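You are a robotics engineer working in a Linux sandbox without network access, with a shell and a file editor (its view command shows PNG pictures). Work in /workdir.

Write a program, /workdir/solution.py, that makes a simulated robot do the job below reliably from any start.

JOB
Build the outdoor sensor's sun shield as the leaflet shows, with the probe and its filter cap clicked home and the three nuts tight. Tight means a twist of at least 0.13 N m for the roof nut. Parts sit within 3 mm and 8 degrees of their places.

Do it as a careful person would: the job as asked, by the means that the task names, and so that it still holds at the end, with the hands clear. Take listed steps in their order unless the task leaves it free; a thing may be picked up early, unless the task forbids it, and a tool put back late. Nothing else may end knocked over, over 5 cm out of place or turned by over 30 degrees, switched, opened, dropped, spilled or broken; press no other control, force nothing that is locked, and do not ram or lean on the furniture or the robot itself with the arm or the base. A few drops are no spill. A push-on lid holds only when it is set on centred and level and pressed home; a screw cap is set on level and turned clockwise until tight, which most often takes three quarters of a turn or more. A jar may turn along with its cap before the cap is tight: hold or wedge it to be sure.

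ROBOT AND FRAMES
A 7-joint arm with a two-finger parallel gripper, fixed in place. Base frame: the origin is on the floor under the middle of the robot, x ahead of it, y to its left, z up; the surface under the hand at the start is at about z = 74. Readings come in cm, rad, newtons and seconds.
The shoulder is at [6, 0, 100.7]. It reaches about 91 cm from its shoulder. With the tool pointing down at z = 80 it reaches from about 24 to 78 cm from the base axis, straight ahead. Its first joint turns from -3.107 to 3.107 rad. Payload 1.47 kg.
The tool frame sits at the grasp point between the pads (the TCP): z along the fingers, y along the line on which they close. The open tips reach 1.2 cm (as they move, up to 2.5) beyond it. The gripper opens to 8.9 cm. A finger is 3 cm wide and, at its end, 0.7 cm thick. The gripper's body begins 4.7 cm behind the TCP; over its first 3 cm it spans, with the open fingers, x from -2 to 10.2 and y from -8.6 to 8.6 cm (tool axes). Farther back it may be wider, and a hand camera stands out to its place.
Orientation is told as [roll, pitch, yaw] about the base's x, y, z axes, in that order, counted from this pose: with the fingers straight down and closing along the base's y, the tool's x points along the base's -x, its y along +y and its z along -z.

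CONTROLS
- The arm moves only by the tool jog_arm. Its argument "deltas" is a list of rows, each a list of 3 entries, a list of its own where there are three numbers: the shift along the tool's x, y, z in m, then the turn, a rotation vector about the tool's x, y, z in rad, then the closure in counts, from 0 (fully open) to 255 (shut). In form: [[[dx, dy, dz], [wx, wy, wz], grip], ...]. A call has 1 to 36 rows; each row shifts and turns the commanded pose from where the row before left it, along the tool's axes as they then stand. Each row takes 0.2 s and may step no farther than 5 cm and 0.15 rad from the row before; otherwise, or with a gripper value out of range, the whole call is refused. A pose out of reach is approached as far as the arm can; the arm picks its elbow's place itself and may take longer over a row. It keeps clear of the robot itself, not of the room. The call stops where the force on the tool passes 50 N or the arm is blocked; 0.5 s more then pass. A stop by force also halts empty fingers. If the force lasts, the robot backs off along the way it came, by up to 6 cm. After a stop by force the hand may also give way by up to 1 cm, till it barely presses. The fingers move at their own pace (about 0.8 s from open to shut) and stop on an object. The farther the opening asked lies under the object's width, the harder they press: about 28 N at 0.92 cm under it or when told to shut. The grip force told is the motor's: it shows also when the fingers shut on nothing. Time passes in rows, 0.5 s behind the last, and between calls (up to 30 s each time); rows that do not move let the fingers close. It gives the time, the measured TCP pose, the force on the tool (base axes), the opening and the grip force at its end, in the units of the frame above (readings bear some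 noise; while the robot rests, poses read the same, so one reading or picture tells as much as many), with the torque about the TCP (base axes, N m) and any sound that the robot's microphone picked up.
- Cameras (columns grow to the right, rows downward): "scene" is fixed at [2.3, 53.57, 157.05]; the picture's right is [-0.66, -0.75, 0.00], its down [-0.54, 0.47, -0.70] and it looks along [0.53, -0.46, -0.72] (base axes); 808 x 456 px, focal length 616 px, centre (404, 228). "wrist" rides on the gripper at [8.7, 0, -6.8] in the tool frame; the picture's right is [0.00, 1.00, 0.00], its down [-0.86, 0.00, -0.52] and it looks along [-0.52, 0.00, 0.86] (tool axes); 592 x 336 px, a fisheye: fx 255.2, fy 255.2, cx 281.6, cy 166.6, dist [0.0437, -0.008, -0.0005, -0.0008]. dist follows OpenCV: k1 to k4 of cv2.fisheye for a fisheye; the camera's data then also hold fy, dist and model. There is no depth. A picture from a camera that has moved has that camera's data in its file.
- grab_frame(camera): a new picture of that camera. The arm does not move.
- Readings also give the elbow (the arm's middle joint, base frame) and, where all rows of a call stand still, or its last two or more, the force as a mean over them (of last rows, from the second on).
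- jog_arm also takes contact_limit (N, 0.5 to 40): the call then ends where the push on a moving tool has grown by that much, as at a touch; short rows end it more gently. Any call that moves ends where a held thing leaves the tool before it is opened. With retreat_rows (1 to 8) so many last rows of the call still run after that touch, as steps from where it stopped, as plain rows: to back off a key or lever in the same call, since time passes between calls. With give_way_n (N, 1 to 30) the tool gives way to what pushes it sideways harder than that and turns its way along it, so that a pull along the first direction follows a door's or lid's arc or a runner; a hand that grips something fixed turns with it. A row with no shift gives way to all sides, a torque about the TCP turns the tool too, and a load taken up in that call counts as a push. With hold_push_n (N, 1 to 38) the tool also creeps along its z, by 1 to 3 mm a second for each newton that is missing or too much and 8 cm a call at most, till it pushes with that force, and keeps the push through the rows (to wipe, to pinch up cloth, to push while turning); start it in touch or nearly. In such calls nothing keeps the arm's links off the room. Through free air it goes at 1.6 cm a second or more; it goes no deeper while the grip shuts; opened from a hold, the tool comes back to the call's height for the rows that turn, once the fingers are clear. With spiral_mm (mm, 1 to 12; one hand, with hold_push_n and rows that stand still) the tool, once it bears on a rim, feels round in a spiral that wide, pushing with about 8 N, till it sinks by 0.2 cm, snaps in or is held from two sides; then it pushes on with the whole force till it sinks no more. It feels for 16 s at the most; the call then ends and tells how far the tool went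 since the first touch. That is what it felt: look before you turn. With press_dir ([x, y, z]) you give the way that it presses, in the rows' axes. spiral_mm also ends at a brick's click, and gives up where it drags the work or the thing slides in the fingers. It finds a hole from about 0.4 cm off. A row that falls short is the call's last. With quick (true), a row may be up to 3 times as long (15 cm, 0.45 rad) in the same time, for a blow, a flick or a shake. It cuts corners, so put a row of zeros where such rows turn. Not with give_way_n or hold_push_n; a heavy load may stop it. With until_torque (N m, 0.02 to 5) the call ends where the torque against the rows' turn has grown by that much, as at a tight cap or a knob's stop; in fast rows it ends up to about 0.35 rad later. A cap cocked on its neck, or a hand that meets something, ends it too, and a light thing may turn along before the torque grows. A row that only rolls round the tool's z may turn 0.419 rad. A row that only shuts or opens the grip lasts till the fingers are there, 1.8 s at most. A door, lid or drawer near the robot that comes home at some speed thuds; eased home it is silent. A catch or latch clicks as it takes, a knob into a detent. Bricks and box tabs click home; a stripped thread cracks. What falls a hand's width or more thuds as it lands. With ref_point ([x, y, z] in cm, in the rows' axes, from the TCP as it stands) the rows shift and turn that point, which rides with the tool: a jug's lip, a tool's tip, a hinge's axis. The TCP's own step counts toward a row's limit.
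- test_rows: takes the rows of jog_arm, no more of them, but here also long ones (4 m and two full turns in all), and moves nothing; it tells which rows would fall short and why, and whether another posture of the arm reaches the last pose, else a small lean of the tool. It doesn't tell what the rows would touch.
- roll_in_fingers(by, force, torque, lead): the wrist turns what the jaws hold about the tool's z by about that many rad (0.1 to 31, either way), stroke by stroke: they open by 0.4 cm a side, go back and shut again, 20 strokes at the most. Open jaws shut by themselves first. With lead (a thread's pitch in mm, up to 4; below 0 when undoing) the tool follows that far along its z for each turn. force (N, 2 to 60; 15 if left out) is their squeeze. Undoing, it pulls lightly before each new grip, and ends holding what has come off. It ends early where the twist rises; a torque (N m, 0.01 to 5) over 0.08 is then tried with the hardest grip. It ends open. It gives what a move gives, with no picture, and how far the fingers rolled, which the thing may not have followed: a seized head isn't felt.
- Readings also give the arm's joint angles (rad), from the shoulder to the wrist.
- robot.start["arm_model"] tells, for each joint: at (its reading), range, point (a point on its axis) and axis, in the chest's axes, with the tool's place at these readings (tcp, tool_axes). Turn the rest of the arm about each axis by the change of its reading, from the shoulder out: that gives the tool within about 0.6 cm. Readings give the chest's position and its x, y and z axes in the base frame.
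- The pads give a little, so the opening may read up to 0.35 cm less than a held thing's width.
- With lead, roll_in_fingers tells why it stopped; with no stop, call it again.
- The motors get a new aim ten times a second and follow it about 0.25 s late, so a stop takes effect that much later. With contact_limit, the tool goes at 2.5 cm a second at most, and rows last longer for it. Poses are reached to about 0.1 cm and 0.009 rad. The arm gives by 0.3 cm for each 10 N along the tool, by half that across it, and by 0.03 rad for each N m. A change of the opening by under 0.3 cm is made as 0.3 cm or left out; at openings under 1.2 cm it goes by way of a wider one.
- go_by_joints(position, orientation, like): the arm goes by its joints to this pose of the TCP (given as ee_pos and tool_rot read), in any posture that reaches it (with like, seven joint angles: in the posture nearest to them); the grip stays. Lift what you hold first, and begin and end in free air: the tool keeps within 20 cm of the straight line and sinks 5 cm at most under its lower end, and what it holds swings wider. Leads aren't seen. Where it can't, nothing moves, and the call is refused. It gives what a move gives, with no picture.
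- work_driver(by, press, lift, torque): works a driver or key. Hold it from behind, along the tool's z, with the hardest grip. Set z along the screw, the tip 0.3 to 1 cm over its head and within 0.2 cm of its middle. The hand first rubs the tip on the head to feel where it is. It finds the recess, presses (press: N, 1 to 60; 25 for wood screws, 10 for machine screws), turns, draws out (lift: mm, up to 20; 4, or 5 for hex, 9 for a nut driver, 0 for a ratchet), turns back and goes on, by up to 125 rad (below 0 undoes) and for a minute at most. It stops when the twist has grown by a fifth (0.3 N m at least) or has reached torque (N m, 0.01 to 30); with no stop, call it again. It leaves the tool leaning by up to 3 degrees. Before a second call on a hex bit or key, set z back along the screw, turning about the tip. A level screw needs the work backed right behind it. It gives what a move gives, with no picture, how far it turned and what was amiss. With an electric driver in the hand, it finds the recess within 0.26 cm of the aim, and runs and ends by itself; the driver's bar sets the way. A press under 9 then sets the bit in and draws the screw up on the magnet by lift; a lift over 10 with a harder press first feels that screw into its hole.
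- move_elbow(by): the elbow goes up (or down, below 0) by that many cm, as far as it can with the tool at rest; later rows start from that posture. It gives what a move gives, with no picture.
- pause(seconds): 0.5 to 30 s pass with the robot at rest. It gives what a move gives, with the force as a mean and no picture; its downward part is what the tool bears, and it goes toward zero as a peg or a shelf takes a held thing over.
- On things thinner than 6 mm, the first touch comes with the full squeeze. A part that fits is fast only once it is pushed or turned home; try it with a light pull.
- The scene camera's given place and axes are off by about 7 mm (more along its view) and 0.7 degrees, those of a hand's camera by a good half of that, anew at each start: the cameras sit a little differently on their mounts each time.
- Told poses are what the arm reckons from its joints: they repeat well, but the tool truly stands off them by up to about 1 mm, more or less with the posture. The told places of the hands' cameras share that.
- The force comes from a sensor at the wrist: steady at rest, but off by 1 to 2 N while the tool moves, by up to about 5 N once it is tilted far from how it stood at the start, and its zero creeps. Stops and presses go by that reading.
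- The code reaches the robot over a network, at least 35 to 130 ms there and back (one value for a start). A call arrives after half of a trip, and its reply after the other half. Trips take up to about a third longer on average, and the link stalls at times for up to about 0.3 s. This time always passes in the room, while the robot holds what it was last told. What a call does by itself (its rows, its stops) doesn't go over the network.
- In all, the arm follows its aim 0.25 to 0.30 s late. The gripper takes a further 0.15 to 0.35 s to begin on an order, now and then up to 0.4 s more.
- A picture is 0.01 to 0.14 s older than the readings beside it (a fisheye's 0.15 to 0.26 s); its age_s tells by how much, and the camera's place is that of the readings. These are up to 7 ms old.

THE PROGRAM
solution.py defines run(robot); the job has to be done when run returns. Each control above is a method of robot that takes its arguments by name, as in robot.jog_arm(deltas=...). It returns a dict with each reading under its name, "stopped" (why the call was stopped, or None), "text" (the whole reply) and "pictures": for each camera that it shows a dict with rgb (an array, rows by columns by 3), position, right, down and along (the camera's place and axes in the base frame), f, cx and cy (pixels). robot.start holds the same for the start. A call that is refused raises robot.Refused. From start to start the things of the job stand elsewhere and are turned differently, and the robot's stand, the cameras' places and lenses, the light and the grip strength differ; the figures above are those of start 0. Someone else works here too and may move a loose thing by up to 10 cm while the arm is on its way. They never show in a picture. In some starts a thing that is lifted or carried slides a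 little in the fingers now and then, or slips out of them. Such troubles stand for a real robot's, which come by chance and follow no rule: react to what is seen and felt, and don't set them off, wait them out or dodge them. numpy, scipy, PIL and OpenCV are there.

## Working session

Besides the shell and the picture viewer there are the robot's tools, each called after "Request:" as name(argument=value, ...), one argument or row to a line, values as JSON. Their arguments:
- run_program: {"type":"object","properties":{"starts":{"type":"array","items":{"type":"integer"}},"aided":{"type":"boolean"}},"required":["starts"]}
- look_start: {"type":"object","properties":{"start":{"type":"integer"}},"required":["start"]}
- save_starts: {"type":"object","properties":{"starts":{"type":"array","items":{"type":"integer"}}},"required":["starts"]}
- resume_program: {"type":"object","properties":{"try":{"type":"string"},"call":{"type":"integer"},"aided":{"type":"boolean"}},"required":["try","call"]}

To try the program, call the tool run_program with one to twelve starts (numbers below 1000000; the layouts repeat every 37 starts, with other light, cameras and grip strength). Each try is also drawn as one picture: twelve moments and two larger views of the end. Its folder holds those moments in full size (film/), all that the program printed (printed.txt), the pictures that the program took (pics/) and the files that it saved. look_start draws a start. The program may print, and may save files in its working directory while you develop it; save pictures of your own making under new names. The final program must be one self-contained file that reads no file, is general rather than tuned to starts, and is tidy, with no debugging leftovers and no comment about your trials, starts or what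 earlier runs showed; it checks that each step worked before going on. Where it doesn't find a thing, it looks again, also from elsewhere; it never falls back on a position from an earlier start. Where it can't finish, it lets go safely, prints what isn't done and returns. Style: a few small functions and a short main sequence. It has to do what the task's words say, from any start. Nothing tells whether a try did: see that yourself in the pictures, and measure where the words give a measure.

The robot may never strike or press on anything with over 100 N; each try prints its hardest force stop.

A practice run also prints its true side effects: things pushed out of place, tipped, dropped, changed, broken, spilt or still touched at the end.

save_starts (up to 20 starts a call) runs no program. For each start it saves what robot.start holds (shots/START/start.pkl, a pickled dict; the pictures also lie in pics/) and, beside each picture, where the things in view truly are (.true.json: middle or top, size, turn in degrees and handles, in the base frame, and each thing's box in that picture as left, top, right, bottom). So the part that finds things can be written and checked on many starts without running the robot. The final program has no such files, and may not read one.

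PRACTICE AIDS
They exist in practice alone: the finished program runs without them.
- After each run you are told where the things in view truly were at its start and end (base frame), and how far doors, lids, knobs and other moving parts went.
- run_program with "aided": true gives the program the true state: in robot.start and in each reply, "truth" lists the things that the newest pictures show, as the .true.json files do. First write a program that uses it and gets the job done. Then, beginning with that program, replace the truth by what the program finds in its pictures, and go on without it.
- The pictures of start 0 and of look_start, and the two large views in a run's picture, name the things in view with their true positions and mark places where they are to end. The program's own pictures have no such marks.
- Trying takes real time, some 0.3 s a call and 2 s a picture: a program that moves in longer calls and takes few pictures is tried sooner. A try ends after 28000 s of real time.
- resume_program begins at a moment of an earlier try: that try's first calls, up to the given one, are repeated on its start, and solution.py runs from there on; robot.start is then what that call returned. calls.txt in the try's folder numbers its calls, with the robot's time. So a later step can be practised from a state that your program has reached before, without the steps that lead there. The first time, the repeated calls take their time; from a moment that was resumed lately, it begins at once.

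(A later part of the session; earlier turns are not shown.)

```bash
cd /workdir; cat src/a_*.py src/b_*.py
```

```text
"""Builds the outdoor sensor's sun shield as its leaflet shows.

Lengths are in cm and angles in rad; a pose is a 4 x 4 matrix in the base frame. A part's own
frame sits at the middle of its lower end, with z toward the end that is up in the finished shield.
"""
import collections
import contextlib
import functools
import itertools

import cv2
import numpy as np
from scipy.ndimage import gaussian_filter1d
from scipy.spatial.transform import Rotation

inv, norm, DEG = np.linalg.inv, np.linalg.norm, np.pi / 180
TABLE, BOARD = 74.0, 75.0
THIRDS = np.arange(3) * 120 * DEG
ROD_CIRCLE, ROD_TOP = 3.2, 15.8


class Retry(Exception):
    """A part slipped, was moved or did not go on: it has to be looked for again."""


class GiveUp(Exception):
    """The job cannot go on."""


# ---------------------------------------------------------------- poses and shapes

def pose(place=(0, 0, 0), turn=(0, 0, 0)):
    result = np.eye(4)
    result[:3, :3], result[:3, 3] = cv2.Rodrigues(np.array(turn, float))[0], place
    return result


def spin(angle):
    return pose(turn=(0, 0, angle))


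def about(point, turn):
    return pose(point, turn) @ pose(-np.asarray(point))


def raised(frame, by):
    return pose((0, 0, by)) @ frame


def carry(frame, points):
    return np.asarray(points, float) @ frame[:3, :3].T + frame[:3, 3]


def turn_of(frame):
    return Rotation.from_matrix(frame[:3, :3]).as_rotvec()


def unit(vectors):
    return vectors / (norm(vectors, axis=-1, keepdims=True) + 1e-12)


def toward(angle):
    return np.stack([np.cos(angle), np.sin(angle), 0 * angle], -1)


def bearing(vector):
    return np.arctan2(vector[1], vector[0])


def wrap(angle, period=2 * np.pi):
    return (angle + period / 2) % period - period / 2


class Piece:
    """A solid of revolution, given by its outline of (radius, height) pairs from below."""

    def __init__(self, outline, bore=0.0, at=(0, 0, 0)):
        self.radii, self.heights = np.array(outline, float).T
        self.bore, self.at = bore, np.array(at, float)
        self.middle = self.at + (0, 0, (self.heights[0] + self.heights[-1]) / 2)
        self.size = np.hypot(self.radii.max(), np.ptp(self.heights) / 2)

    def gap(self, points):
        """About how far the points lie outside the solid; below zero inside it."""
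        x, y, z = np.moveaxis(points - self.at, -1, 0)
        radius = np.hypot(x, y)
        wall = np.maximum(radius - np.interp(z, self.heights, self.radii), self.bore - radius if self.bore else -9)
        return np.maximum(wall, np.maximum(self.heights[0] - z, z - self.heights[-1]))

    def edges(self, eye):
        """Points and tangents of the circles and of the sides as seen from the eye."""
        circles = list(zip(self.radii, self.heights))
        if self.bore:
            circles.append((self.bore, self.heights[-1 if eye[2] > self.middle[2] else 0]))
        points, tangents = [], []
        for radius, height in circles:
            angles = np.linspace(0, 2 * np.pi, 16 + int(12 * radius), endpoint=False)
            points.append(radius * toward(angles) + (0, 0, height))
            tangents.append(toward(angles + np.pi / 2))
        away = eye - self.at
        for k in np.flatnonzero((np.diff(self.radii) == 0) & (self.radii[1:] < norm(away[:2]))):
            heights = np.arange(self.heights[k] + 0.15, self.heights[k + 1] - 0.1, 0.15)
            for side in (-1, 1):
                angle = bearing(away) + side * np.arccos(self.radii[k] / norm(away[:2]))
                points.append(self.radii[k] * toward(angle) + np.outer(heights, (0, 0, 1)))
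                tangents.append(np.tile((0, 0, 1), (len(heights), 1)))
        return np.vstack(points) + self.at, np.vstack(tangents)

    def skin(self):
        heights = np.arange(self.heights[0], self.heights[-1], 0.6)
        circles = [*zip(self.radii, self.heights), *zip(np.interp(heights, self.heights, self.radii), heights)]
        return self.at + np.vstack([radius * toward(np.linspace(0, 2 * np.pi, 6 + int(7 * radius), endpoint=False))
                                    + (0, 0, height) for radius, height in circles])


def three(outline):
    return [Piece(outline, at=ROD_CIRCLE * toward(angle)) for angle in THIRDS]


LOUVRE = [(5.4, 0.24), (4.0, 1.6), (2.43, 1.6), (2.43, 2.4)]
SHAPES = {
    'foot': [Piece([(5.7, 0), (5.7, 1.2), (4.59, 1.2), (4.59, 1.78), (0.93, 1.78), (0.93, 3.0)]),
             *three([(0.235, 1.8), (0.235, ROD_TOP - 0.08), (0.165, ROD_TOP)])],
    'ring': [Piece(LOUVRE, 2.11), *three([(0.3, 1.6)])],
    'shut louvre': [Piece(LOUVRE), *three([(0.3, 1.6)])],
    'roof': [Piece([(6.0, 0.2), (5.0, 1.2), (0.78, 1.2), (0.78, 2.32)]), *three([(0.3, 1.2)])],
    'probe': [Piece([(0.17, 0), (0.39, 0.28), (0.39, 1), (0.69, 1), (0.69, 5), (0.47, 5), (0.47, 5.97), (0.31, 6.2)])],
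    'cap': [Piece([(0.8, 0), (0.8, 2.1), (0.7, 2.2)])],
    'sleeve': [Piece([(0.6, 0), (0.6, 1.8)], 0.37)],
    'nut': [Piece([(0.62, 0), (0.62, 1.1), (0.99, 1.1), (0.99, 2.19)], 0.27)],
    'holder': [Piece([(0.89, -0.2), (0.89, 1.0)])],
    'peg': [Piece([(0.25, 0), (0.25, 0.8)])],
}
SKINS = {kind: np.vstack([piece.skin() for piece in pieces]) for kind, pieces in SHAPES.items()}
DISCS = ('foot', 'ring', 'shut louvre', 'roof')


class Thing:
    """A part with its pose. Of a sleeve, and of a cap until its mouth is seen, either end may be the top."""

    def __init__(self, kind, frame):
        self.kind, self.pose, self.pieces = kind, frame, SHAPES[kind]
        self.either_way = kind == 'sleeve'

    @property
    def radius(self):
        return self.pieces[0].radii.max()

    @property
    def height(self):
        return self.pieces[0].heights[-1]

    @property
    def middle(self):
        return carry(self.pose, self.pieces[0].middle)

    @property
    def axis(self):
        return self.pose[:3, 2]

    @property
    def lying(self):
        return abs(self.axis[2]) < 0.7

    def skin(self):
        return carry(self.pose, SKINS[self.kind])

    def point_along(self, direction):
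        """Takes the end that points in this direction for the top."""
        self.either_way = self.kind == 'sleeve'
        if self.axis @ direction < 0:
            self.pose = self.pose @ pose((0, 0, self.height), (np.pi, 0, 0))


def move(things, motion):
    for thing in things:
        thing.pose = motion @ thing.pose


def tip_reach(opening):
    """How far the fingertips stand beyond the TCP."""
    return np.sqrt(30.25 - (opening / 2 - 0.9) ** 2) - 3.0


def hand_boxes(opening):
    """Lower and upper corners, in the tool frame, of boxes around the fingers, the body and the camera."""
    tip, inner = tip_reach(opening), opening / 2
    boxes = []
    for half, thickness, back, front in ((1.5, 0.75, tip - 1.6, tip), (1.5, 1.25, tip - 3.8, tip - 1.6),
                                         (1.9, 3.2, -4.7, tip - 3.8)):
        boxes += [[(-half, inner, back), (half, inner + thickness, front)],
                  [(-half, -inner - thickness, back), (half, -inner, front)]]
    wide = max(5.2, inner + 4.15)
    return np.array(boxes + [[(-2.3, -wide, -7.7), (2.7, wide, -4.67)], [(-4.7, -5.0, -20), (4.7, 5.0, -7.7)],
                             [(2.2, -2.3, -9.3), (10.2, 2.3, -4.7)]])


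# ---------------------------------------------------------------- pictures and fitting

def sample(image, pixels):
    flat = np.float32(pixels).reshape(-1, pixels.shape[-2], 2)
    values = cv2.remap(image, flat, None, cv2.INTER_LINEAR, borderMode=cv2.BORDER_REPLICATE)
    return values.reshape(pixels.shape[:-1] + image.shape[2:])


class View:
    """A picture with its camera. mount corrects the camera's told pose and is shared by all wrist views."""

    def __init__(self, picture, mount=None, tool=None, opening=0.0):
        self.rgb, self.tool, self.opening = np.float32(picture['rgb']), tool, opening
        self.mount = np.zeros(6) if mount is None else mount
        left, _, right = np.linalg.svd(np.column_stack([picture[name] for name in ('right', 'down', 'along')]))
        self.told = pose(picture['position'])
        self.told[:3, :3] = left @ right
        self.focal = np.array([picture['f'], picture.get('fy', picture['f'])])
        self.centre = np.array([picture['cx'], picture['cy']])
        self.bend = np.r_[picture['dist'][::-1], 1] if picture.get('model') == 'fisheye' else None

    @property
    def pose(self):
        return self.told @ pose(self.mount[:3], self.mount[3:])

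    @property
    def eye(self):
        return self.pose[:3, 3]

    def project(self, points):
        local = carry(inv(self.pose), points)
        angle = np.arctan2(norm(local[..., :2], axis=-1), local[..., 2])
        radius = np.tan(np.minimum(angle, 1.5)) if self.bend is None else angle * np.polyval(self.bend, angle ** 2)
        return unit(local[..., :2]) * radius[..., None] * self.focal + self.centre

    def sees(self, points, blockers=(), owner=None):
        """Which points lie in the picture, hidden neither by the fingers nor by the blockers."""
        pixels, eye = self.project(points), self.eye
        seen = np.all((pixels > 4) & (pixels < np.array(self.rgb.shape[1::-1]) - 5), -1)
        if self.tool is not None:
            seen &= norm(pixels - self.centre, axis=-1) < 275
            start = carry(inv(self.tool), eye)
            rays = carry(inv(self.tool), points) - start + 1e-9
            for low, high in hand_boxes(self.opening)[:-2]:
                pad = 0.0 if owner and norm(owner.middle - self.tool[:3, 3]) < 5 else 0.25
                ends = np.stack([(low - (0.25, pad, 0.25) - start) / rays, (high + (0.25, pad, 0.25) - start) / rays])
                seen &= ends.min(0).max(-1) > np.minimum(ends.max(0).min(-1), 0.99)
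        for thing in blockers:
            local = carry(inv(thing.pose), points[seen])
            rays = unit(carry(inv(thing.pose), eye) - local)
            free = np.ones(len(local), bool)
            for piece in thing.pieces:
                nearest = np.sum((piece.middle - local) * rays, -1)
                near = norm(local + nearest[:, None] * rays - piece.middle, axis=-1) < piece.size + 0.2
                if piece.heights[-1] > piece.heights[0] and near.any():
                    steps = np.maximum(nearest[near, None] + np.linspace(-1, 1, 48) * piece.size, 0.1)
                    gaps = piece.gap(local[near, None] + steps[..., None] * rays[near, None])
                    free[near] &= gaps.min(1) > (-0.02 if thing is owner else 0.15)
            seen[seen] = free
        return seen

    def outline(self, thing, blockers=None, pieces=None):
        """The thing's visible edge points, their pixels, the edges' normals in the picture and in space."""
        eye = carry(inv(thing.pose), self.eye)
        points, tangents = map(np.vstack, zip(*[piece.edges(eye) for piece in pieces or thing.pieces]))
        points, tangents = carry(thing.pose, points), tangents @ thing.pose[:3, :3].T
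        seen = self.sees(points, [] if blockers is None else {thing, *blockers}, thing)
        points, tangents = points[seen], tangents[seen]
        pixels = self.project(points)
        slopes = (self.project(points[:, None] + 0.01 * np.eye(3)) - pixels[:, None]) / 0.01
        normals = unit(np.einsum('ni,nij->nj', tangents, slopes))[:, ::-1] * (1, -1)
        return points, pixels, normals, np.einsum('nij,nj->ni', slopes, normals)

    def find_edges(self, pixels, normals, reach):
        """Offset along each normal of the best edge within reach (pixels), and how clear it is (0 to 1)."""
        if not len(pixels):
            return np.zeros(0), np.zeros(0)
        steps = np.arange(-reach - 2, reach + 2.1, 0.5)
        lines = pixels[:, None] + steps[:, None] * normals[:, None]
        along = (normals[:, ::-1] * (0.7, -0.7))[:, None]
        profiles = sum(sample(self.rgb, lines + side * along) for side in (-1, 0, 1)) / 3
        slope = norm(gaussian_filter1d(profiles, 1.0, axis=1, order=1, mode='nearest'), axis=-1)[:, 3:-3] * 2
        before, peak, after = slope[:, :-2], slope[:, 1:-1], slope[:, 2:]
        offsets = steps[4:-4] + 0.25 * (before - after) / np.minimum(before - 2 * peak + after, -1e-3)
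        clear = ((peak >= before) & (peak > after)) * peak ** 2 / (peak ** 2 + 15 ** 2)
        best = np.arange(len(pixels)), np.argmax(clear * np.exp(-0.3 * (steps[4:-4] / reach) ** 2), 1)
        return np.clip(offsets[best], -reach - 1, reach + 1), clear[best]


def agreement(views, thing, blockers=None, pieces=None):
    """The share of the thing's visible edges that the pictures show where they are expected."""
    found = [view.find_edges(*view.outline(thing, blockers, pieces)[1:3], 1.0)[1] for view in views]
    return np.concatenate(found).sum() / (sum(map(len, found)) + 5)


def fit(views, groups, blockers=(), reaches=(5, 4, 3, 2, 1.5, 1.5), mount_play=None):
    """Moves each group of things as one body until its edges lie on those in the pictures.

    groups holds (things, play): how far they may shift along and turn about the base's axes, as six
    spreads or a covariance. With mount_play the wrist camera's mount is corrected too.
    """
    plays = [play for _, play in groups] + [np.full(6, 1e-6) if mount_play is None else mount_play]
    stiffness, total = np.zeros((6 * len(plays),) * 2), np.zeros(6 * len(plays))
    for k, play in enumerate(map(np.array, plays)):
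        stiffness[6 * k:6 * k + 6, 6 * k:6 * k + 6] = inv(play if play.ndim == 2 else np.diag(play ** 2))
    for reach in reaches:
        rows, offsets, weights = [np.zeros((0, len(total)))], [np.zeros(0)], [np.zeros(0)]
        for view, (k, (things, _)) in itertools.product(views, enumerate(groups)):
            for thing in things:
                points, pixels, normals, pulls = view.outline(thing, [*things, *blockers])
                offset, clear = view.find_edges(pixels, normals, reach)
                row, axes = np.zeros((len(points), len(total))), view.pose[:3, :3]
                row[:, 6 * k:6 * k + 6] = np.hstack([pulls, np.cross(points - things[0].middle, pulls)])
                row[:, -6:] = -np.hstack([pulls @ axes, np.cross(points - view.eye, pulls) @ axes])
                rows.append(row), offsets.append(offset), weights.append(clear)
        rows, offsets, weights = np.vstack(rows), np.concatenate(offsets), np.concatenate(weights)
        step = np.zeros(len(total))
        for _ in range(5):
            weighted = rows.T * (weights / (1 + ((offsets - rows @ step) / (0.3 * reach)) ** 2))
            step = np.linalg.solve(weighted @ rows + stiffness, weighted @ offsets - stiffness @ total)
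        total += step
        for (things, _), change in zip(groups, step.reshape(-1, 6)):
            move(things, pose(change[:3]) @ about(things[0].middle, change[3:]))
        views[0].mount += step[-6:] * (mount_play is not None)
```

```bash
cd /workdir; cat src/c_*.py src/d_*.py
```

```text
# ---------------------------------------------------------------- finding things

def play(across, up, tilt, yaw):
    """Spreads of a pose for fit(): cm across and up, degrees of tilt and yaw."""
    return np.array([across, across, up, tilt * DEG, tilt * DEG, yaw * DEG]) + 1e-5


def level_grid(centre, span, cell):
    steps = np.arange(-round(span / cell), round(span / cell) + 1) * cell
    return centre + np.stack(np.meshgrid(steps, steps, [0.0]), -1)[:, :, 0]


def circle(radius, height, count=24):
    return radius * toward(np.linspace(0, 2 * np.pi, count, endpoint=False)) + (0, 0, height)


def apart(first, second):
    return norm(np.subtract(first, second)[..., :2], axis=-1)


def paint(mask, outlines):
    for outline in outlines:
        cv2.fillConvexPoly(mask, cv2.convexHull(np.int32(np.round(outline * 8))), 1, shift=3)
    return mask


def slices(thing, shrink=0.0):
    """The thing as convex slices, each given by the points of its two circles."""
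    for piece in thing.pieces:
        heights = np.clip(piece.heights, piece.heights[0] + shrink, piece.heights[-1] - shrink)
        circles = [carry(thing.pose, piece.at + circle(*place)) for place in zip(piece.radii - shrink, heights)]
        yield from (np.vstack(circles[k:k + 2]) for k in np.flatnonzero(np.diff(heights)))


def open_pixels(view, things):
    """1 where the picture shows neither these things, nor the fingers, nor the lens's rim."""
    outlines = [view.project(points) for thing in things for points in slices(thing)]
    mask = paint(np.zeros(view.rgb.shape[:2], np.uint8), outlines)
    if view.tool is not None:
        for low, high in hand_boxes(view.opening)[:-2]:
            paint(mask, [view.project(carry(view.tool, list(itertools.product(*np.linspace(low, high, 4).T))))])
        mask[norm(np.indices(mask.shape)[::-1].T - view.centre, axis=-1).T > 280] = 1
    mask[[0, -1]] = mask[:, [0, -1]] = 1
    return np.float32(1 - cv2.dilate(mask, np.ones((5, 5))))


@functools.lru_cache(8)
def tints(view):
    """Per pixel, from -1 (no) to 1 (yes): whether it is board green, orange or ochre, black, or blue."""
    red, green, blue = np.moveaxis(cv2.GaussianBlur(view.rgb, (0, 0), 0.7), -1, 0)
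    greenness, warmth = (green - red) / (green + red + 10), (red - blue) / (red + blue + 20)
    blueness = np.minimum((blue - green) / (blue + green + 20) - 0.14, greenness) / 0.06
    board = np.minimum((greenness - 0.13) / 0.05, -blueness)
    shade = green / np.median(green[board > 1]) if np.any(board > 1) else green / 90
    black = np.min([np.maximum(-board, (0.3 - shade) / 0.1), (1 - shade) / 0.15, (0.15 - warmth) / 0.08], 0)
    signs = dict(board=board, warm=(warmth - 0.22) / 0.1, black=np.maximum(black, blueness), blue=blueness)
    return {name: np.clip(sign, -1, 1) for name, sign in signs.items()}


def filling(view, part):
    """How well the picture shows a small part's colour where the part is expected, from -1 to 1."""
    mask = paint(np.zeros(view.rgb.shape[:2], np.float32), map(view.project, slices(part, 0.1))) * open_pixels(view, [])
    return np.sum(mask * tints(view)['warm' if part.kind in ('cap', 'sleeve') else 'black']) / (mask.sum() + 1)


def laid_flat(views, images, grid):
    return [sample(image, view.project(grid)) for view, image in zip(views, images)]


def shade_of(view, thing, radius, height):
    return np.median(sample(view.rgb, view.project(carry(thing.pose, circle(radius, height))))[..., 0])


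def nearest_view(views, point):
    return max(views, key=lambda view: view.sees(point + 4 * toward(THIRDS)).sum() - norm(view.eye - point) / 100)


def find_board(views, around):
    """The green board's frame, x pointing away from the robot, and its half sizes."""
    grid = level_grid((*around[:2], BOARD), 66, 0.15)
    votes = sum(sample(tints(view)['board'] * open_pixels(view, []), view.project(grid))
                / norm(grid - view.eye, axis=-1) ** 4 for view in views)
    green = cv2.morphologyEx(np.uint8(votes > 0), cv2.MORPH_OPEN, np.ones((9, 9)))
    count, labels, stats, _ = cv2.connectedComponentsWithStats(cv2.dilate(green, np.ones((15, 15))))
    if count < 2 or stats[1:, 4].max() < 25000:
        return None
    cells = grid[(labels == 1 + stats[1:, 4].argmax()) & (green > 0), :2]
    corners = cv2.boxPoints(cv2.minAreaRect(np.float32(cells)))
    depth, length = sorted([corners[1] - corners[0], corners[2] - corners[1]], key=norm)
    centre = corners.mean(0)
    frame = pose((*centre, BOARD), (0, 0, bearing(depth * np.sign(depth @ centre))))
    return frame, np.array([norm(depth), norm(length)]) / 2 + 0.15


def find_circles(views, radius, centre, span, hidden=()):
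    """(strength, middle) of the level circles of this radius around the centre, at its height."""
    cell, best = 0.25, 0
    grid, offsets = level_grid(centre, span + radius, cell), level_grid(0, radius + 1, cell)
    band = np.exp(-((norm(offsets, axis=-1) - radius) / 0.25) ** 2)
    double = 2 * np.arctan2(offsets[..., 1], offsets[..., 0])
    for view in views:
        flat, seen = laid_flat([view] * 2, (view.rgb, open_pixels(view, hidden)), grid)
        slopes = (cv2.Scharr(flat, -1, 1, 0) + 1j * cv2.Scharr(flat, -1, 0, 1)) / 32
        edges = (slopes ** 2).sum(-1) / ((np.abs(slopes) ** 2).sum(-1) + 12 ** 2) * seen
        best = np.maximum(best, (cv2.filter2D(edges.real, -1, band * np.cos(double))
                                 + cv2.filter2D(edges.imag, -1, band * np.sin(double))) / band.sum())
    peaks = (best > 0.3) & (best == cv2.dilate(best, np.ones((21, 21)))) & (apart(grid, centre) < span)
    return sorted(zip(best[peaks], grid[peaks]), key=lambda found: -found[0])


def find_turn(views, thing, blockers=None):
    """The turn about its axis that brings a disc's holes, or the foot's rods, onto those in the pictures."""
    options = [Thing(thing.kind, thing.pose @ spin(angle)) for angle in np.arange(-60, 60, 2) * DEG]
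    best = max(options, key=lambda option: agreement(views, option, blockers, option.pieces[1:]))
    return best.pose @ inv(thing.pose)


def find_discs(views, centre, span, bench):
    """The loose rings, the shut louvre and the roof around the centre."""
    found, discs = [], []
    for kind in ('ring', 'roof'):
        circles = find_circles(views, SHAPES[kind][0].radii[0], (*centre[:2], BOARD + 0.2), span, bench.built)
        found += [(strength, middle, kind) for strength, middle in circles if bench.beyond(middle) < 1]
    for _, middle, kind in sorted(found, key=lambda option: -option[0]):
        disc, view = Thing(kind, pose((*middle[:2], BOARD))), nearest_view(views, middle)
        if any(apart(other.middle, middle) < 4 for other in discs + bench.built):
            continue
        if kind == 'ring' and shade_of(view, disc, 1.2, 2.4) > 0.75 * shade_of(view, disc, 4.6, 1.0):
            disc = Thing('shut louvre', disc.pose)
        fit([view], [([disc], play(0.5, 0.02, 3, 0))], bench.built, (4, 3, 2))
        disc.pose = find_turn([view], disc) @ disc.pose
        fit([view], [([disc], play(0.2, 0.02, 3, 5))], bench.built, (2, 1.5))
        if agreement([view], disc, bench.built) > 0.3:
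            discs.append(disc)
    return discs


def rim_of(disc):
    rim = Thing(disc.kind, pose((*disc.middle[:2], BOARD)))
    rim.pieces = [Piece([(disc.radius, disc.pieces[0].heights[0])])]
    return rim


def fit_stack(views, built, motion, blockers=()):
    """Fits the foot and its top part, starting from this motion: how well the pictures show them, and the motion."""
    stack = [Thing(thing.kind, motion @ thing.pose) for thing in built]
    shown = stack[:1] + [thing for thing in stack[1:] if thing.kind in DISCS or len(stack) < 4][-1:]
    blockers = [thing for thing in (*stack, *blockers) if thing not in shown]
    fit(views, [(shown, play(0.3, 0.06, 0.1, 2))], blockers, (4, 3, 2, 1.5, 1.5))
    return agreement(views, stack[0], shown + blockers), stack[0].pose @ inv(built[0].pose)


def find_foot(views, built, span):
    """Moves the foot, with all that is built on it, to where the pictures show it; tells whether they do."""
    foot, top, options = built[0], [thing for thing in built if thing.kind in DISCS][-1], []
    radius, height = (4.59, 1.78) if top is foot else (top.pieces[0].radii[0], 0.2)
    centre = carry(top.pose, (0, 0, height))
    for _, middle in find_circles(views, radius, centre, span)[:3]:
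        for start in level_grid(middle - centre, 0.7 * (top is not foot), 0.7).reshape(-1, 3):
            disc = Thing(top.kind, pose(start) @ top.pose)
            disc.pieces = disc.pieces[:1]
            fit(views, [([disc], play(0.5, 0, 0, 0))], (), (5, 4, 3, 2))
            options.append((agreement(views, disc, []), disc.pose @ inv(top.pose)))
    share, motion = max(options, key=lambda option: option[0], default=(0, None))
    if share > 0.25:
        stack = [Thing(thing.kind, motion @ thing.pose) for thing in built]
        turned = find_turn(views, stack[0], [thing for thing in stack if thing.kind in DISCS][1:][-1:]) @ motion
        fits = [fit_stack(views, built, start) for start in (motion, turned)]
        share, motion = fits[int(fits[1][0] > fits[0][0] + 0.03)]
    if share > 0.25:
        move(built, motion)
    return share > 0.25


def resting(kind, place, tilt, heading=0.0):
    """A small part at rest with its middle over the place: upright (tilt 0), lying, or upside down."""
    part = Thing(kind, pose(place, (0, 0, heading)) @ pose(turn=(0, tilt, 0)) @ pose(-SHAPES[kind][0].middle))
    part.pose = raised(part.pose, part.radius if part.lying else part.height / 2)
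    part.either_way = kind in ('sleeve', 'cap')
    if kind == 'probe' and not part.lying:
        part.pose, part.pieces = raised(part.pose, 0.2), part.pieces + SHAPES['holder']
    return part


def best_match(views, signs, options, spot):
    """Shifts each option over the flattened pictures; gives the one that best fills its tint, and how well."""
    cell, best = 0.1, (0, 0, None)
    span, leeway = (7, 3) if options[0].kind == 'probe' else (3.5, 1.2)
    sheets, shifts = laid_flat(views, signs, level_grid(spot, span + leeway, cell)), level_grid(0, leeway, cell)
    for thing in options:
        scores, area, parts = 0, 1, list(slices(thing, 0.08))
        for view, sheet in zip(views, sheets):
            shadows = [view.eye + (points - view.eye) * (spot[2] - view.eye[2]) / (points[:, 2:] - view.eye[2])
                       for points in parts]
            mask = paint(np.zeros((2 * round(span / cell) + 1,) * 2, np.float32),
                         [(shadow - spot + span)[:, :2] / cell for shadow in shadows])
            scores = scores + cv2.matchTemplate(sheet, mask, cv2.TM_CCORR)
            area = area + cv2.matchTemplate(np.abs(sheet), mask, cv2.TM_CCORR)
        top = np.unravel_index(scores.argmax(), scores.shape)
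        if scores[top] > best[0]:
            best, thing.pose = (scores[top], scores[top] / area[top], thing), pose(shifts[top]) @ thing.pose
    return best[2], best[1]


def kinds_at(view, tint, spot):
    """The kinds of small part that the colours around the spot allow."""
    pixels = view.project(level_grid(spot, 1.0 if tint == 'warm' else 5.5, 0.1))
    if tint == 'black':
        near_blue = np.sum(sample(tints(view)['blue'], pixels) > 0) > 20
        return ['probe'] * int(near_blue) + ['nut', 'peg']
    weights = np.maximum(sample(tints(view)['warm'], pixels).ravel(), 1e-6)
    red, green, blue = np.average(sample(view.rgb, pixels).reshape(-1, 3), 0, weights)
    return ['sleeve' if red - green > 0.52 * (red - blue) else 'cap']


def attitudes(kind):
    """The (tilt, heading) pairs in which a small part can rest and look different."""
    turn = {'peg': 0, 'cap': 180, 'sleeve': 180}.get(kind, 360)
    return [(0, 0)] + [(np.pi / 2, heading * DEG) for heading in range(0, turn, 15)] + [(np.pi, 0)] * (kind == 'nut')


def find_small(views, centre, span, bench, known):
    """The probe, the cap, the sleeves, the nuts and empty pegs around the centre."""
    grid, things = level_grid((*centre[:2], BOARD + 0.3), span, 0.2), []
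    inside = (apart(grid, centre) < span) & (bench.beyond(grid) < 0)
    for tint in ('warm', 'black'):
        hidden = bench.built + (known + things) * (tint == 'black')
        signs = [tints(view)[tint] * open_pixels(view, hidden) for view in views]
        votes = cv2.GaussianBlur(sum(laid_flat(views, signs, grid)), (0, 0), 1.5) * inside
        for _ in range(16):
            if votes.max() < 0.3:
                break
            spot = grid[np.unravel_index(votes.argmax(), votes.shape)]
            votes[apart(grid, spot) < 1] = 0
            floors = set(bench.surface(level_grid(spot, 1.2, 1.2)).ravel())
            options = [resting(kind, (*spot[:2], floor), *attitude) for floor in floors
                       for kind in kinds_at(nearest_view(views, spot), tint, spot) for attitude in attitudes(kind)]
            thing, fill = best_match(views, signs, options, spot)
            if fill > 0.4:
                things.append(thing)
                signs = [sign * open_pixels(view, [thing]) for view, sign in zip(views, signs)]
                votes = np.minimum(votes, cv2.GaussianBlur(sum(laid_flat(views, signs, grid)), (0, 0), 1.5))
    return things


def find_mouth(view, cap):
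    """Makes the cap's mouth its lower end, if the picture shows which end that is."""
    facing = unit(view.eye - cap.middle) @ cap.axis
    inner, outer = (carry(cap.pose, np.vstack([circle(radius, cap.height * (facing > 0)) for radius in radii]))
                    for radii in ((0.15, 0.3, 0.45), (0.6, 0.7)))
    red = cv2.GaussianBlur(view.rgb[..., 0], (0, 0), 1)
    shade = np.percentile(sample(red, view.project(inner)), 15) / np.percentile(sample(red, view.project(outer)) + 1, 85)
    note('mouth', facing, shade)
    if abs(facing) > 0.65 and not 0.38 < shade < 0.52 and view.sees(inner[:48], owner=cap).all():
        cap.point_along((view.eye - cap.middle) * (-1 if shade < 0.45 else 1))


# ---------------------------------------------------------------- the arm

def hand(heading, lean=0.0):
    """The tool's attitude: fingers down, camera toward heading; lean lifts the camera's side."""
    return spin(heading) @ pose(turn=(0, -lean, 0)) @ np.diag([1.0, -1, -1, 1])


def heading_of(tool):
    return bearing(tool[:3, 1]) + np.pi / 2


class Arm:
    """The robot's controls in terms of poses.

    aim is the commanded pose and pose the measured one; held is the part in the fingers, with
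    its pose in the tool frame; load is the force and the torque on the tool.
    """

    def __init__(self, robot):
        self.robot, self.mount, self.closure, self.held, self.clicks = robot, np.zeros(6), 0, None, 0
        model, chest = robot.start['arm_model'], robot.start['chest position']
        self.zero, self.limits = np.array(model['at']), np.array(model['range'])
        self.points, self.axes = np.add(model['point'], chest), unit(np.array(model['axis']))
        self.end = pose(np.add(model['tcp'], chest))
        self.end[:3, :3] = Rotation.from_matrix(np.transpose(model['tool_axes'])).as_matrix()
        self.read(robot.start)

    def read(self, reply, aim=None):
        """Takes in a reply and tells whether the call ran to its end."""
        self.reply, self.joints, self.opening = reply, np.array(reply['joint angles']), reply['width']
        self.load = np.r_[reply['ft_force'], reply['moment']]
        self.clicks += 'snap' in str(reply.get('heard'))
        self.pose = pose(reply['ee_pos'], Rotation.from_euler('xyz', reply['tool_rot']).as_rotvec()) @ hand(np.pi)
        whole = not reply['stopped'] and not any(name.startswith('out of reach') for name in reply)
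        self.aim = aim if whole and aim is not None else self.pose
        if self.held and self.opening < 0.4:
            self.held = None
            raise Retry('it slipped out of the fingers')
        return whole

    def chain(self, joints):
        """The tool's pose and each joint's point and axis at these joint angles."""
        frame, points, axes = np.eye(4), [], []
        for point, axis, angle in zip(self.points, self.axes, joints - self.zero):
            points.append(carry(frame, point)), axes.append(frame[:3, :3] @ axis)
            step = pose(point, axis * angle)
            step[:3, 3] -= step[:3, :3] @ point
            frame = frame @ step
        return frame @ self.end, np.array(points), np.array(axes)

    def descend(self, goal, joints, limits, ease):
        """Joint angles for the goal, sought from these on within the limits, or None; ease pulls them toward zero."""
        for count in range(45):
            tool, points, axes = self.chain(joints)
            error = np.r_[(goal - tool)[:3, 3] / 30, turn_of(goal @ inv(tool))]
            slopes = np.vstack([np.cross(axes, tool[:3, 3] - points).T / 30, axes.T])
            undo = slopes.T @ inv(slopes @ slopes.T + 1e-3 * np.eye(6))
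            step = undo @ error - (np.eye(7) - undo @ slopes) @ (joints * ease) * (count < 30)
            joints = np.clip(joints + step / max(1, np.abs(step).max() / 0.5), *limits.T)
            if np.abs(step).max() < 1e-3 and norm(error) < 2e-3:
                break
        return joints if norm(error) < 3e-3 else None

    def solve(self, goal, seed=None):
        """Joint angles for the goal, or None: near the seed, else with the elbow up and the wrist little twisted."""
        if norm(goal[:3, 3] - 24.7 * goal[:3, 2] - self.points[1]) > 73:
            return None
        if seed is not None:
            return self.descend(goal, seed, self.limits + (0.05, -0.05), 0)
        swing, found = bearing(goal[:3, 3] - 20 * goal[:3, 2] - self.points[0]), []
        limits, twist = self.limits + (0.15, -0.15), np.array([0, 0, 0.3, 0, 0.1, 0, 0])
        for wrist in ((0, 0.8), (0, -0.6), (1.5, 0.8), (-1.5, 0.8)):
            joints = self.descend(goal, np.array([swing, 0.2, 0, 1.9, *wrist, 0]), np.vstack([limits[:6], (-9, 9)]), twist)
            if joints is not None and abs(wrap(joints[6])) < limits[6, 1] - 0.12:
                found.append(np.r_[joints[:6], wrap(joints[6])])
                if np.abs(found[-1]) @ twist < 0.2:
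                    break
        return min(found, key=lambda joints: np.abs(joints) @ twist, default=None)

    def swing(self, goal, joints):
        angles = Rotation.from_rotvec(turn_of(goal @ hand(np.pi).T)).as_euler('xyz')
        try:
            reply = self.robot.go_by_joints(position=goal[:3, 3].tolist(), orientation=angles.tolist(),
                                            like=joints.tolist())
        except self.robot.Refused:
            return False
        return self.read(reply, goal)

    def slide(self, goal, step=2.0, **stops):
        """Moves the tool along a straight line, step cm a row, and tells whether it got there."""
        start = self.aim
        shift, turn = (goal - start)[:3, 3], turn_of(inv(start) @ goal)
        count = int(max(norm(shift) / step, norm(turn) / 0.14)) + 1
        path = [pose(shift * share) @ start @ pose(turn=turn * share) for share in np.linspace(0, 1, count + 1)]
        rows = [[(frame[:3, :3].T @ shift / count / 100).tolist(), (turn / count).tolist(), self.closure]
                for frame in path[:-1]]
        return all(self.read(self.robot.jog_arm(deltas=rows[k:k + 36], **stops), path[min(k + 36, count)])
                   for k in range(0, count, 36))

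    def rise(self, by, step=2.0, **stops):
        return self.slide(raised(self.aim, by), step, **stops)

    def creep(self, goal):
        """Comes down on the goal in short moves, each making good what the one before fell short."""
        for left in (0.5, 0.2, 0, 0, 0):
            if left or apart(goal[:3, 3], self.pose[:3, 3]) > 0.025 or abs(goal[2, 3] - self.pose[2, 3]) > 0.1:
                if not self.slide(raised(goal, left) @ inv(self.pose) @ self.aim, 0.3, contact_limit=5):
                    break
        return norm((goal - self.pose)[:3, 3]) < 0.3

    def press(self, force, depth):
        """Presses straight down, harder and harder, until it clicks or has the force or the depth; then eases off."""
        rest, clicks, start, slack = self.load[2], self.clicks, self.pose, self.aim
        while self.clicks == clicks and self.load[2] - rest < force and start[2, 3] - self.pose[2, 3] < depth:
            plumb = raised(start, self.pose[2, 3] - start[2, 3] - 0.22)
            if not self.slide(plumb @ inv(self.pose) @ self.aim, 0.1):
                break
        self.slide(raised(slack, self.pose[2, 3] - start[2, 3]), 0.3)
        for _ in range(3):
            if abs(self.load[2] - rest) > 2.5:
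                self.rise((self.load[2] - rest) / 28, 0.3)

    def let_down(self, floor, step):
        """Lowers the tool to this height, yielding to what pushes it aside or twists it; tells whether it got there."""
        rest, touched = self.load, False
        for _ in range(14):
            push, left = self.load - rest, self.pose[2, 3] - floor
            if left < 0.15 or push[2] > 8:
                break
            if touched or norm(push[:3]) > 2:
                aside = 0.05 * unit(push[:2]) * (norm(push[:2]) > 0.7)
                twist = 0.008 * np.sign(push[5]) * (abs(push[5]) > 0.04)
                self.slide(pose((*aside, -0.18)) @ about(self.aim[:3, 3], (0, 0, twist)) @ self.aim, 0.1)
                touched = False
            else:
                touched = not self.rise(-left, step, contact_limit=5)
        return self.pose[2, 3] - floor < 0.25

    def grip(self, opening):
        self.closure, self.held = int(np.clip(round(255 * (1 - opening / 8.89)), 0, 255)), None
        self.rise(0)

    def look(self):
        picture = self.robot.grab_frame(camera='wrist')['pictures']['wrist']
        return View(picture, self.mount, self.pose, self.opening)
```

```bash
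cd /workdir; cat src/e_*.py src/f_*.py
```

```text
# ---------------------------------------------------------------- the bench and the ways over it

class Bench:
    """What is known of the table: the board, the loose parts, the pegs and the holder that are fixed to it,
    the foot with what is built on it, and the tool poses at which a grasp failed."""

    def __init__(self, frame, half):
        self.frame, self.half = frame, half
        self.loose, self.fixed, self.built, self.failed = [], [], [], []

    @property
    def things(self):
        return self.loose + self.fixed + self.built

    def surface(self, points):
        return np.where(np.all(np.abs(carry(inv(self.frame), points)[..., :2]) < self.half, -1), BOARD, TABLE)

    def beyond(self, points):
        """How far the points lie outside the work area: the board and the table beside and before it."""
        x, y, _ = np.moveaxis(carry(inv(self.frame), points), -1, 0)
        return np.max([x - self.half[0] + 0.5, np.abs(y) - self.half[1] - 4, -x - self.half[0] - 20], 0)

    def headroom(self, points):
        """The least height of the points over the ground, which is taken to rise behind and beside the board."""
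        x, y, _ = carry(inv(self.frame), points).T
        bank = np.maximum(1.8 * (x - self.half[0] - 2), np.minimum(2 * (np.abs(y) - self.half[1] - 4), 13))
        return np.min(points[:, 2] - np.maximum(self.surface(points), TABLE + bank))

    def rim_near(self, point):
        near = np.clip(carry(inv(self.frame), point)[:2] + np.arange(-6, 6, 0.3)[:, None], -self.half, self.half)
        sides = [np.where(np.arange(2) == k, side * self.half, near) for k in range(2) for side in (-1, 1)]
        return carry(self.frame, np.pad(np.vstack(sides), ((0, 0), (0, 1)), constant_values=-0.1))

    def gaps(self, tool, opening, held=None, skip=None):
        """The room that the hand, with a held part, has to the ground, to the board's rim and to things."""
        boxes = hand_boxes(opening)
        corners = carry(tool, [corner for box in boxes for corner in itertools.product(*box.T)])
        corners[32:, 2] -= 0.7
        rooms = [self.headroom(np.vstack([corners, carry(tool, held.skin())]) if held else corners)]
        skins = [thing.skin() for thing in self.things if thing is not skip and apart(thing.middle, tool[:3, 3]) < 28]
        for points in (self.rim_near(tool[:3, 3]), np.vstack(skins + [np.zeros((1, 3))])):
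            local = carry(inv(tool), points)[:, None]
            rooms.append(norm(np.maximum(np.maximum(boxes[:, 0] - local, local - boxes[:, 1]), 0), axis=-1).min())
            if held:
                solid = Piece([(held.radius, 0), (held.radius, held.height)])
                rooms[-1] = min(rooms[-1], solid.gap(carry(inv(tool @ held.pose), points)).min())
        return rooms

    def crowding(self, tool, opening, skip=None):
        """A cost that grows as the hand comes near things; infinite where it would touch."""
        ground, rim, things = self.gaps(tool, opening, skip=skip)
        return 0.15 / rim + 0.6 / things if ground > 0.08 and rim > 0.15 and things > 0.2 else np.inf

    def wrist_is_clear(self, points):
        """Whether the wrist, given the joints' points, keeps off the table and the things on it."""
        links = np.linspace(points[3], points[4], 6)[3:]
        skins = np.vstack([thing.skin() for thing in self.things] + [np.zeros((1, 3))])
        return links[:, 2].min() > BOARD + 5.5 and norm(skins[:, None] - links, axis=-1).min() > 6

    def hides(self, point, eye):
        """Whether the foot, with what is built on it, stands between the point and the eye."""
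        sight = np.linspace(point, eye, 30)
        return any(np.any((apart(sight, foot.middle) < 6.5) & (sight[:, 2] < BOARD + ROD_TOP))
                   for foot in self.built[:1] if apart(point, foot.middle) > 6)

    def free_spots(self, near, radius):
        """Places on the board, within easy reach, that have room for a part of this radius; the best first."""
        spots = carry(self.frame, level_grid(0, 40, 2)).reshape(-1, 3)
        spots = spots[np.all(np.abs(carry(inv(self.frame), spots)[:, :2]) < self.half - max(radius, 4.5) - 1, -1)]
        room = np.min([apart(spots, thing.middle) - thing.radius - 3 * (thing.kind == 'foot')
                       for thing in self.things], 0) - radius
        cost = apart(spots, near) / 12 - np.minimum(room, 3 if radius > 3 else 7) + np.maximum(apart(spots, 0) - 66, 0)
        cost[room < 0.8] = np.inf
        while cost.min() < np.inf:
            yield spots[cost.argmin()]
            cost[apart(spots, spots[cost.argmin()]) < 6] = np.inf

    def take_stock(self, views, centre, span):
        """Replaces what was known around the centre by what the views show there."""
        seen = [thing for thing in self.loose if apart(thing.middle, centre) < span - 1
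                and any(view.sees(thing.middle[None], self.built)[0] for view in views)]
        kept = [thing for thing in self.loose if thing not in seen]
        found = find_discs(views, centre, span, self)
        found += find_small(views, centre, span, self, kept + self.fixed + found)
        self.loose = found + [thing for thing in kept
                              if all(apart(thing.middle, new.middle) > max(thing.radius, new.radius) for new in found)]


class Pilot:
    """Brings the hand over the bench without touching anything."""

    def __init__(self, arm, bench):
        self.arm, self.bench = arm, bench

    def reachable(self, options, lift=4):
        """Yields, cheapest first, those (cost, tool pose, ...) options that the arm can take up and leave upward."""
        for option in sorted((option for option in options if option[0] < np.inf), key=lambda option: option[0]):
            joints = self.arm.solve(option[1])
            if (joints is not None and self.bench.wrist_is_clear(self.arm.chain(joints)[1])
                    and self.arm.solve(raised(option[1], lift), joints) is not None):
                yield option

    def room(self, tool):
        return min(self.bench.gaps(tool, self.arm.opening, self.arm.held))

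    def swing_is_clear(self, start, end, margin):
        chains = map(self.arm.chain, np.linspace(start, end, 3 + int(np.abs(end - start).max() / 0.06)))
        return all(self.room(tool) > margin and self.bench.wrist_is_clear(points) for tool, points, _ in chains)

    def places_over(self, tool, joints, margin):
        """(height, joint angles) of the poses straight over the tool's that have this much room."""
        for height in (0, 3, 6, 10, 15, 21, 27):
            joints = self.arm.solve(raised(tool, height), joints)
            if joints is None:
                break
            if self.room(raised(tool, height)) > margin:
                yield height, joints

    def travel(self, tool, above=0.0):
        """Goes to so far above this pose: rises as needed, swings over by the joints and comes down."""
        arm, joints, goal = self.arm, self.arm.solve(tool), raised(tool, above)
        for margin in () if joints is None else (4, 8, 12, 1.5) if arm.held else (1.5, 4, 8):
            ways = itertools.product(self.places_over(arm.aim, arm.joints, margin),
                                     self.places_over(goal, joints, margin))
            for (lift, start), (drop, end) in sorted(ways, key=lambda way: np.hypot(way[0][0], way[1][0])):
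                if self.swing_is_clear(start, end, margin):
                    if (not lift or arm.rise(lift)) and arm.swing(raised(goal, drop), end):
                        return not drop or arm.slide(goal, contact_limit=8)
                    break
        return False

    def view_of(self, point, distance, heading, unlike=None):
        """Looks at the point from about this heading; from another side than the unlike view, if given."""
        options = []
        for turn, lean, far in itertools.product(np.arange(-150, 181, 30) * DEG, (0, 20, 40, 55), (1, 1.3, 1.7)):
            attitude = hand(heading + turn, lean * DEG)
            eye = point - carry(attitude, (-0.36, 0, 0.933)) * distance * far
            tool = pose(eye) @ attitude @ pose((-8.7, 0, 6.8))
            alike = 0 if unlike is None else max(0, 0.6 - norm(unit(eye - point) - unit(unlike.eye - point)))
            options.append((abs(turn) / 3 + lean / 40 + 2 * far + 2 * self.bench.hides(point, eye) + 5 * alike, tool))
        clear = (tool for _, tool in self.reachable(options) if self.room(tool) > 2)
        if not any(map(self.travel, itertools.islice(clear, 4))):
            raise GiveUp('the arm finds no place to look from')
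        return self.arm.look()


# ---------------------------------------------------------------- ways to hold a part

Grasp = collections.namedtuple('Grasp', 'cost tool opening width detours')
HEADINGS = np.arange(0, 360, 15) * DEG
LAYING = ((0, 0), (0, 1.1), (0, -1.1), (15, -0.6), (30, -0.3), (45, 0), (58, 0.2))


def pinch(point, heading, lean, along, down, width):
    """The tool pose whose lowest pad corner lies along toward the heading and down below the point."""
    corner = np.array([-1.5 * np.sign(lean), 0, tip_reach(width)])
    return pose(point + along * toward(heading) - (0, 0, down)) @ hand(heading, lean * DEG) @ pose(-corner)


def disc_holds(disc):
    """Louvres by the collar, with the fingers clear of the holes, and the roof by its knob."""
    piece = disc.pieces[0]
    point, width = np.array([0, 0, piece.heights[-2] + 0.13]), 2 * piece.radii[-1]
    for heading in THIRDS + 60 * DEG:
        yield disc.pose @ pinch(point, heading, 0, 0 if disc.kind == 'roof' else -0.8, 0, width), width, 0
    outward = bearing(disc.middle) - bearing(disc.pose[:3, 0])
    for turn, lean in itertools.product((0, -20, 20, -45, 45), (15, 25, 35, 45, 55)):
        along = np.tan(lean * DEG) * 0.3 - 0.3 / np.tan(lean * DEG)
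        tool = pinch(point, outward + turn * DEG, lean, max(along, -0.6), 0, width)
        yield disc.pose @ tool, width, 1 + lean / 100 + abs(turn) / 300


def lying_holds(part):
    """Leaning toward the part's top, so that a quarter turn sets it upright; else from above, to lay it anew."""
    width, down, top = 2 * part.radius, part.radius - 0.15, bearing(part.axis)
    point = carry(part.pose, (0, 0, {'nut': 1.65, 'probe': 3.9}.get(part.kind, part.height / 2)))
    for heading in (top, top + np.pi)[:1 + part.either_way]:
        if part.kind == 'nut':
            yield pinch(point, heading, -30, 1.12, down, width), width, 1
        else:
            yield pinch(point, heading, -30, 0.58 * down, down, width), width, 0
    for heading, (lean, along) in itertools.product((top, top + np.pi), LAYING):
        detours = 2 + lean / 200 + abs(along) / 20
        yield pinch(point, heading, lean, along, down, width), width, detours
        yield pinch(part.middle, heading + np.pi / 2, lean, along, down, part.height), part.height, detours + 0.2


def standing_holds(part):
    """From above, except what goes between the rods or has to be turned over: that from the side."""
    width, top, upright = 2 * part.radius, part.middle + (0, 0, part.height / 2), part.axis[2] > 0
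    for heading in HEADINGS:
        if part.kind == 'probe':
            yield pinch(top, heading, 60, -0.55, 4.1, width), width, 0
            continue
        if part.kind == 'sleeve' or part.kind == 'nut' and upright:
            depths = (1.1, 0.6) if part.kind == 'sleeve' else (0.75,)
            for lean, aside, down in itertools.product((0, -12, -24), (0, 0.8, -0.8), depths):
                tool = pose(top - (0, 0, down)) @ hand(heading, lean * DEG) @ pose((aside, 0, -tip_reach(width)))
                yield tool, width, abs(lean) / 200 + abs(aside) / 15 + 0.2 * (depths[0] - down)
            continue
        yield pinch(top, heading, 0, 0, 0.75, width), width, 3
        if not upright:
            yield pinch(top, heading, 65, -0.1, part.height - 0.15, width), width, 2
        elif part.kind == 'cap':
            yield pinch(top, heading, 60, -0.55, part.height - 0.15, width), width, 0


def grasps(bench, part, direct=False):
    """The ways to take the part. detours counts how often it has to be put down before it can be fitted."""
    holds = (disc_holds if part.kind in DISCS else lying_holds if part.lying else standing_holds)(part)
    holds = [hold for hold in holds if not direct or hold[2] < 1]
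    for (tool, width, detours), spare in itertools.product(holds, (1.6, 0.7)):
        awkward = abs(wrap(heading_of(tool) - bearing(part.middle))) / 10 + 0.3 / spare
        failures = sum(norm((tool - failed)[:3] * (3, 3, 3, 1)) < 3 for failed in bench.failed)
        cost = 3 * detours + 2 * failures + awkward + bench.crowding(tool, width + spare, part)
        yield Grasp(cost, tool, width + spare, width, int(detours))


def upright_lean(held):
    """The lean of the hand at which the held part stands upright."""
    return np.arctan2(held.axis[0], -held.axis[2])


def as_gripped(part, tool):
    """The part in the tool frame, once the pads have centred and squared it."""
    held = Thing(part.kind, inv(tool) @ part.pose)
    if part.either_way:
        held.point_along((0, 0, -1))
    if part.kind not in DISCS and abs(held.axis[1]) < 0.7:
        held.pose = pose(held.middle) @ inv(hand(0, upright_lean(held))) @ pose(-held.pieces[0].middle)
    held.pose[1, 3] -= held.middle[1]
    return held


def settings(held, spot):
    """(cost, tool pose, the part at rest) for the ways to put the held part down on the spot."""
    across, upright = abs(held.axis[1]) > 0.7, upright_lean(held)
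    turns = (0,) if held.kind in DISCS else (90, -90) if held.kind == 'probe' else (0, 90, -90)
    for heading, lean in itertools.product(HEADINGS[::2], [0] if across else wrap(upright + np.array(turns) * DEG)):
        if -37 * DEG < lean < 67 * DEG:
            tool = hand(heading, lean)
            part = Thing(held.kind, tool @ held.pose)
            tool = pose(spot - (*part.middle[:2], part.skin()[:, 2].min() if part.lying else part.pose[2, 3])) @ tool
            pads = carry(tool, [(side, 0, tip_reach(2 * held.radius)) for side in (-1.5, 1.5)])
            fall = max(spot[2] + 0.1 - pads[:, 2].min(), 0)
            if fall < (1.3 if part.lying else 0.15):
                yield fall + abs(lean) / 10, raised(tool, fall), Thing(held.kind, tool @ held.pose)
```

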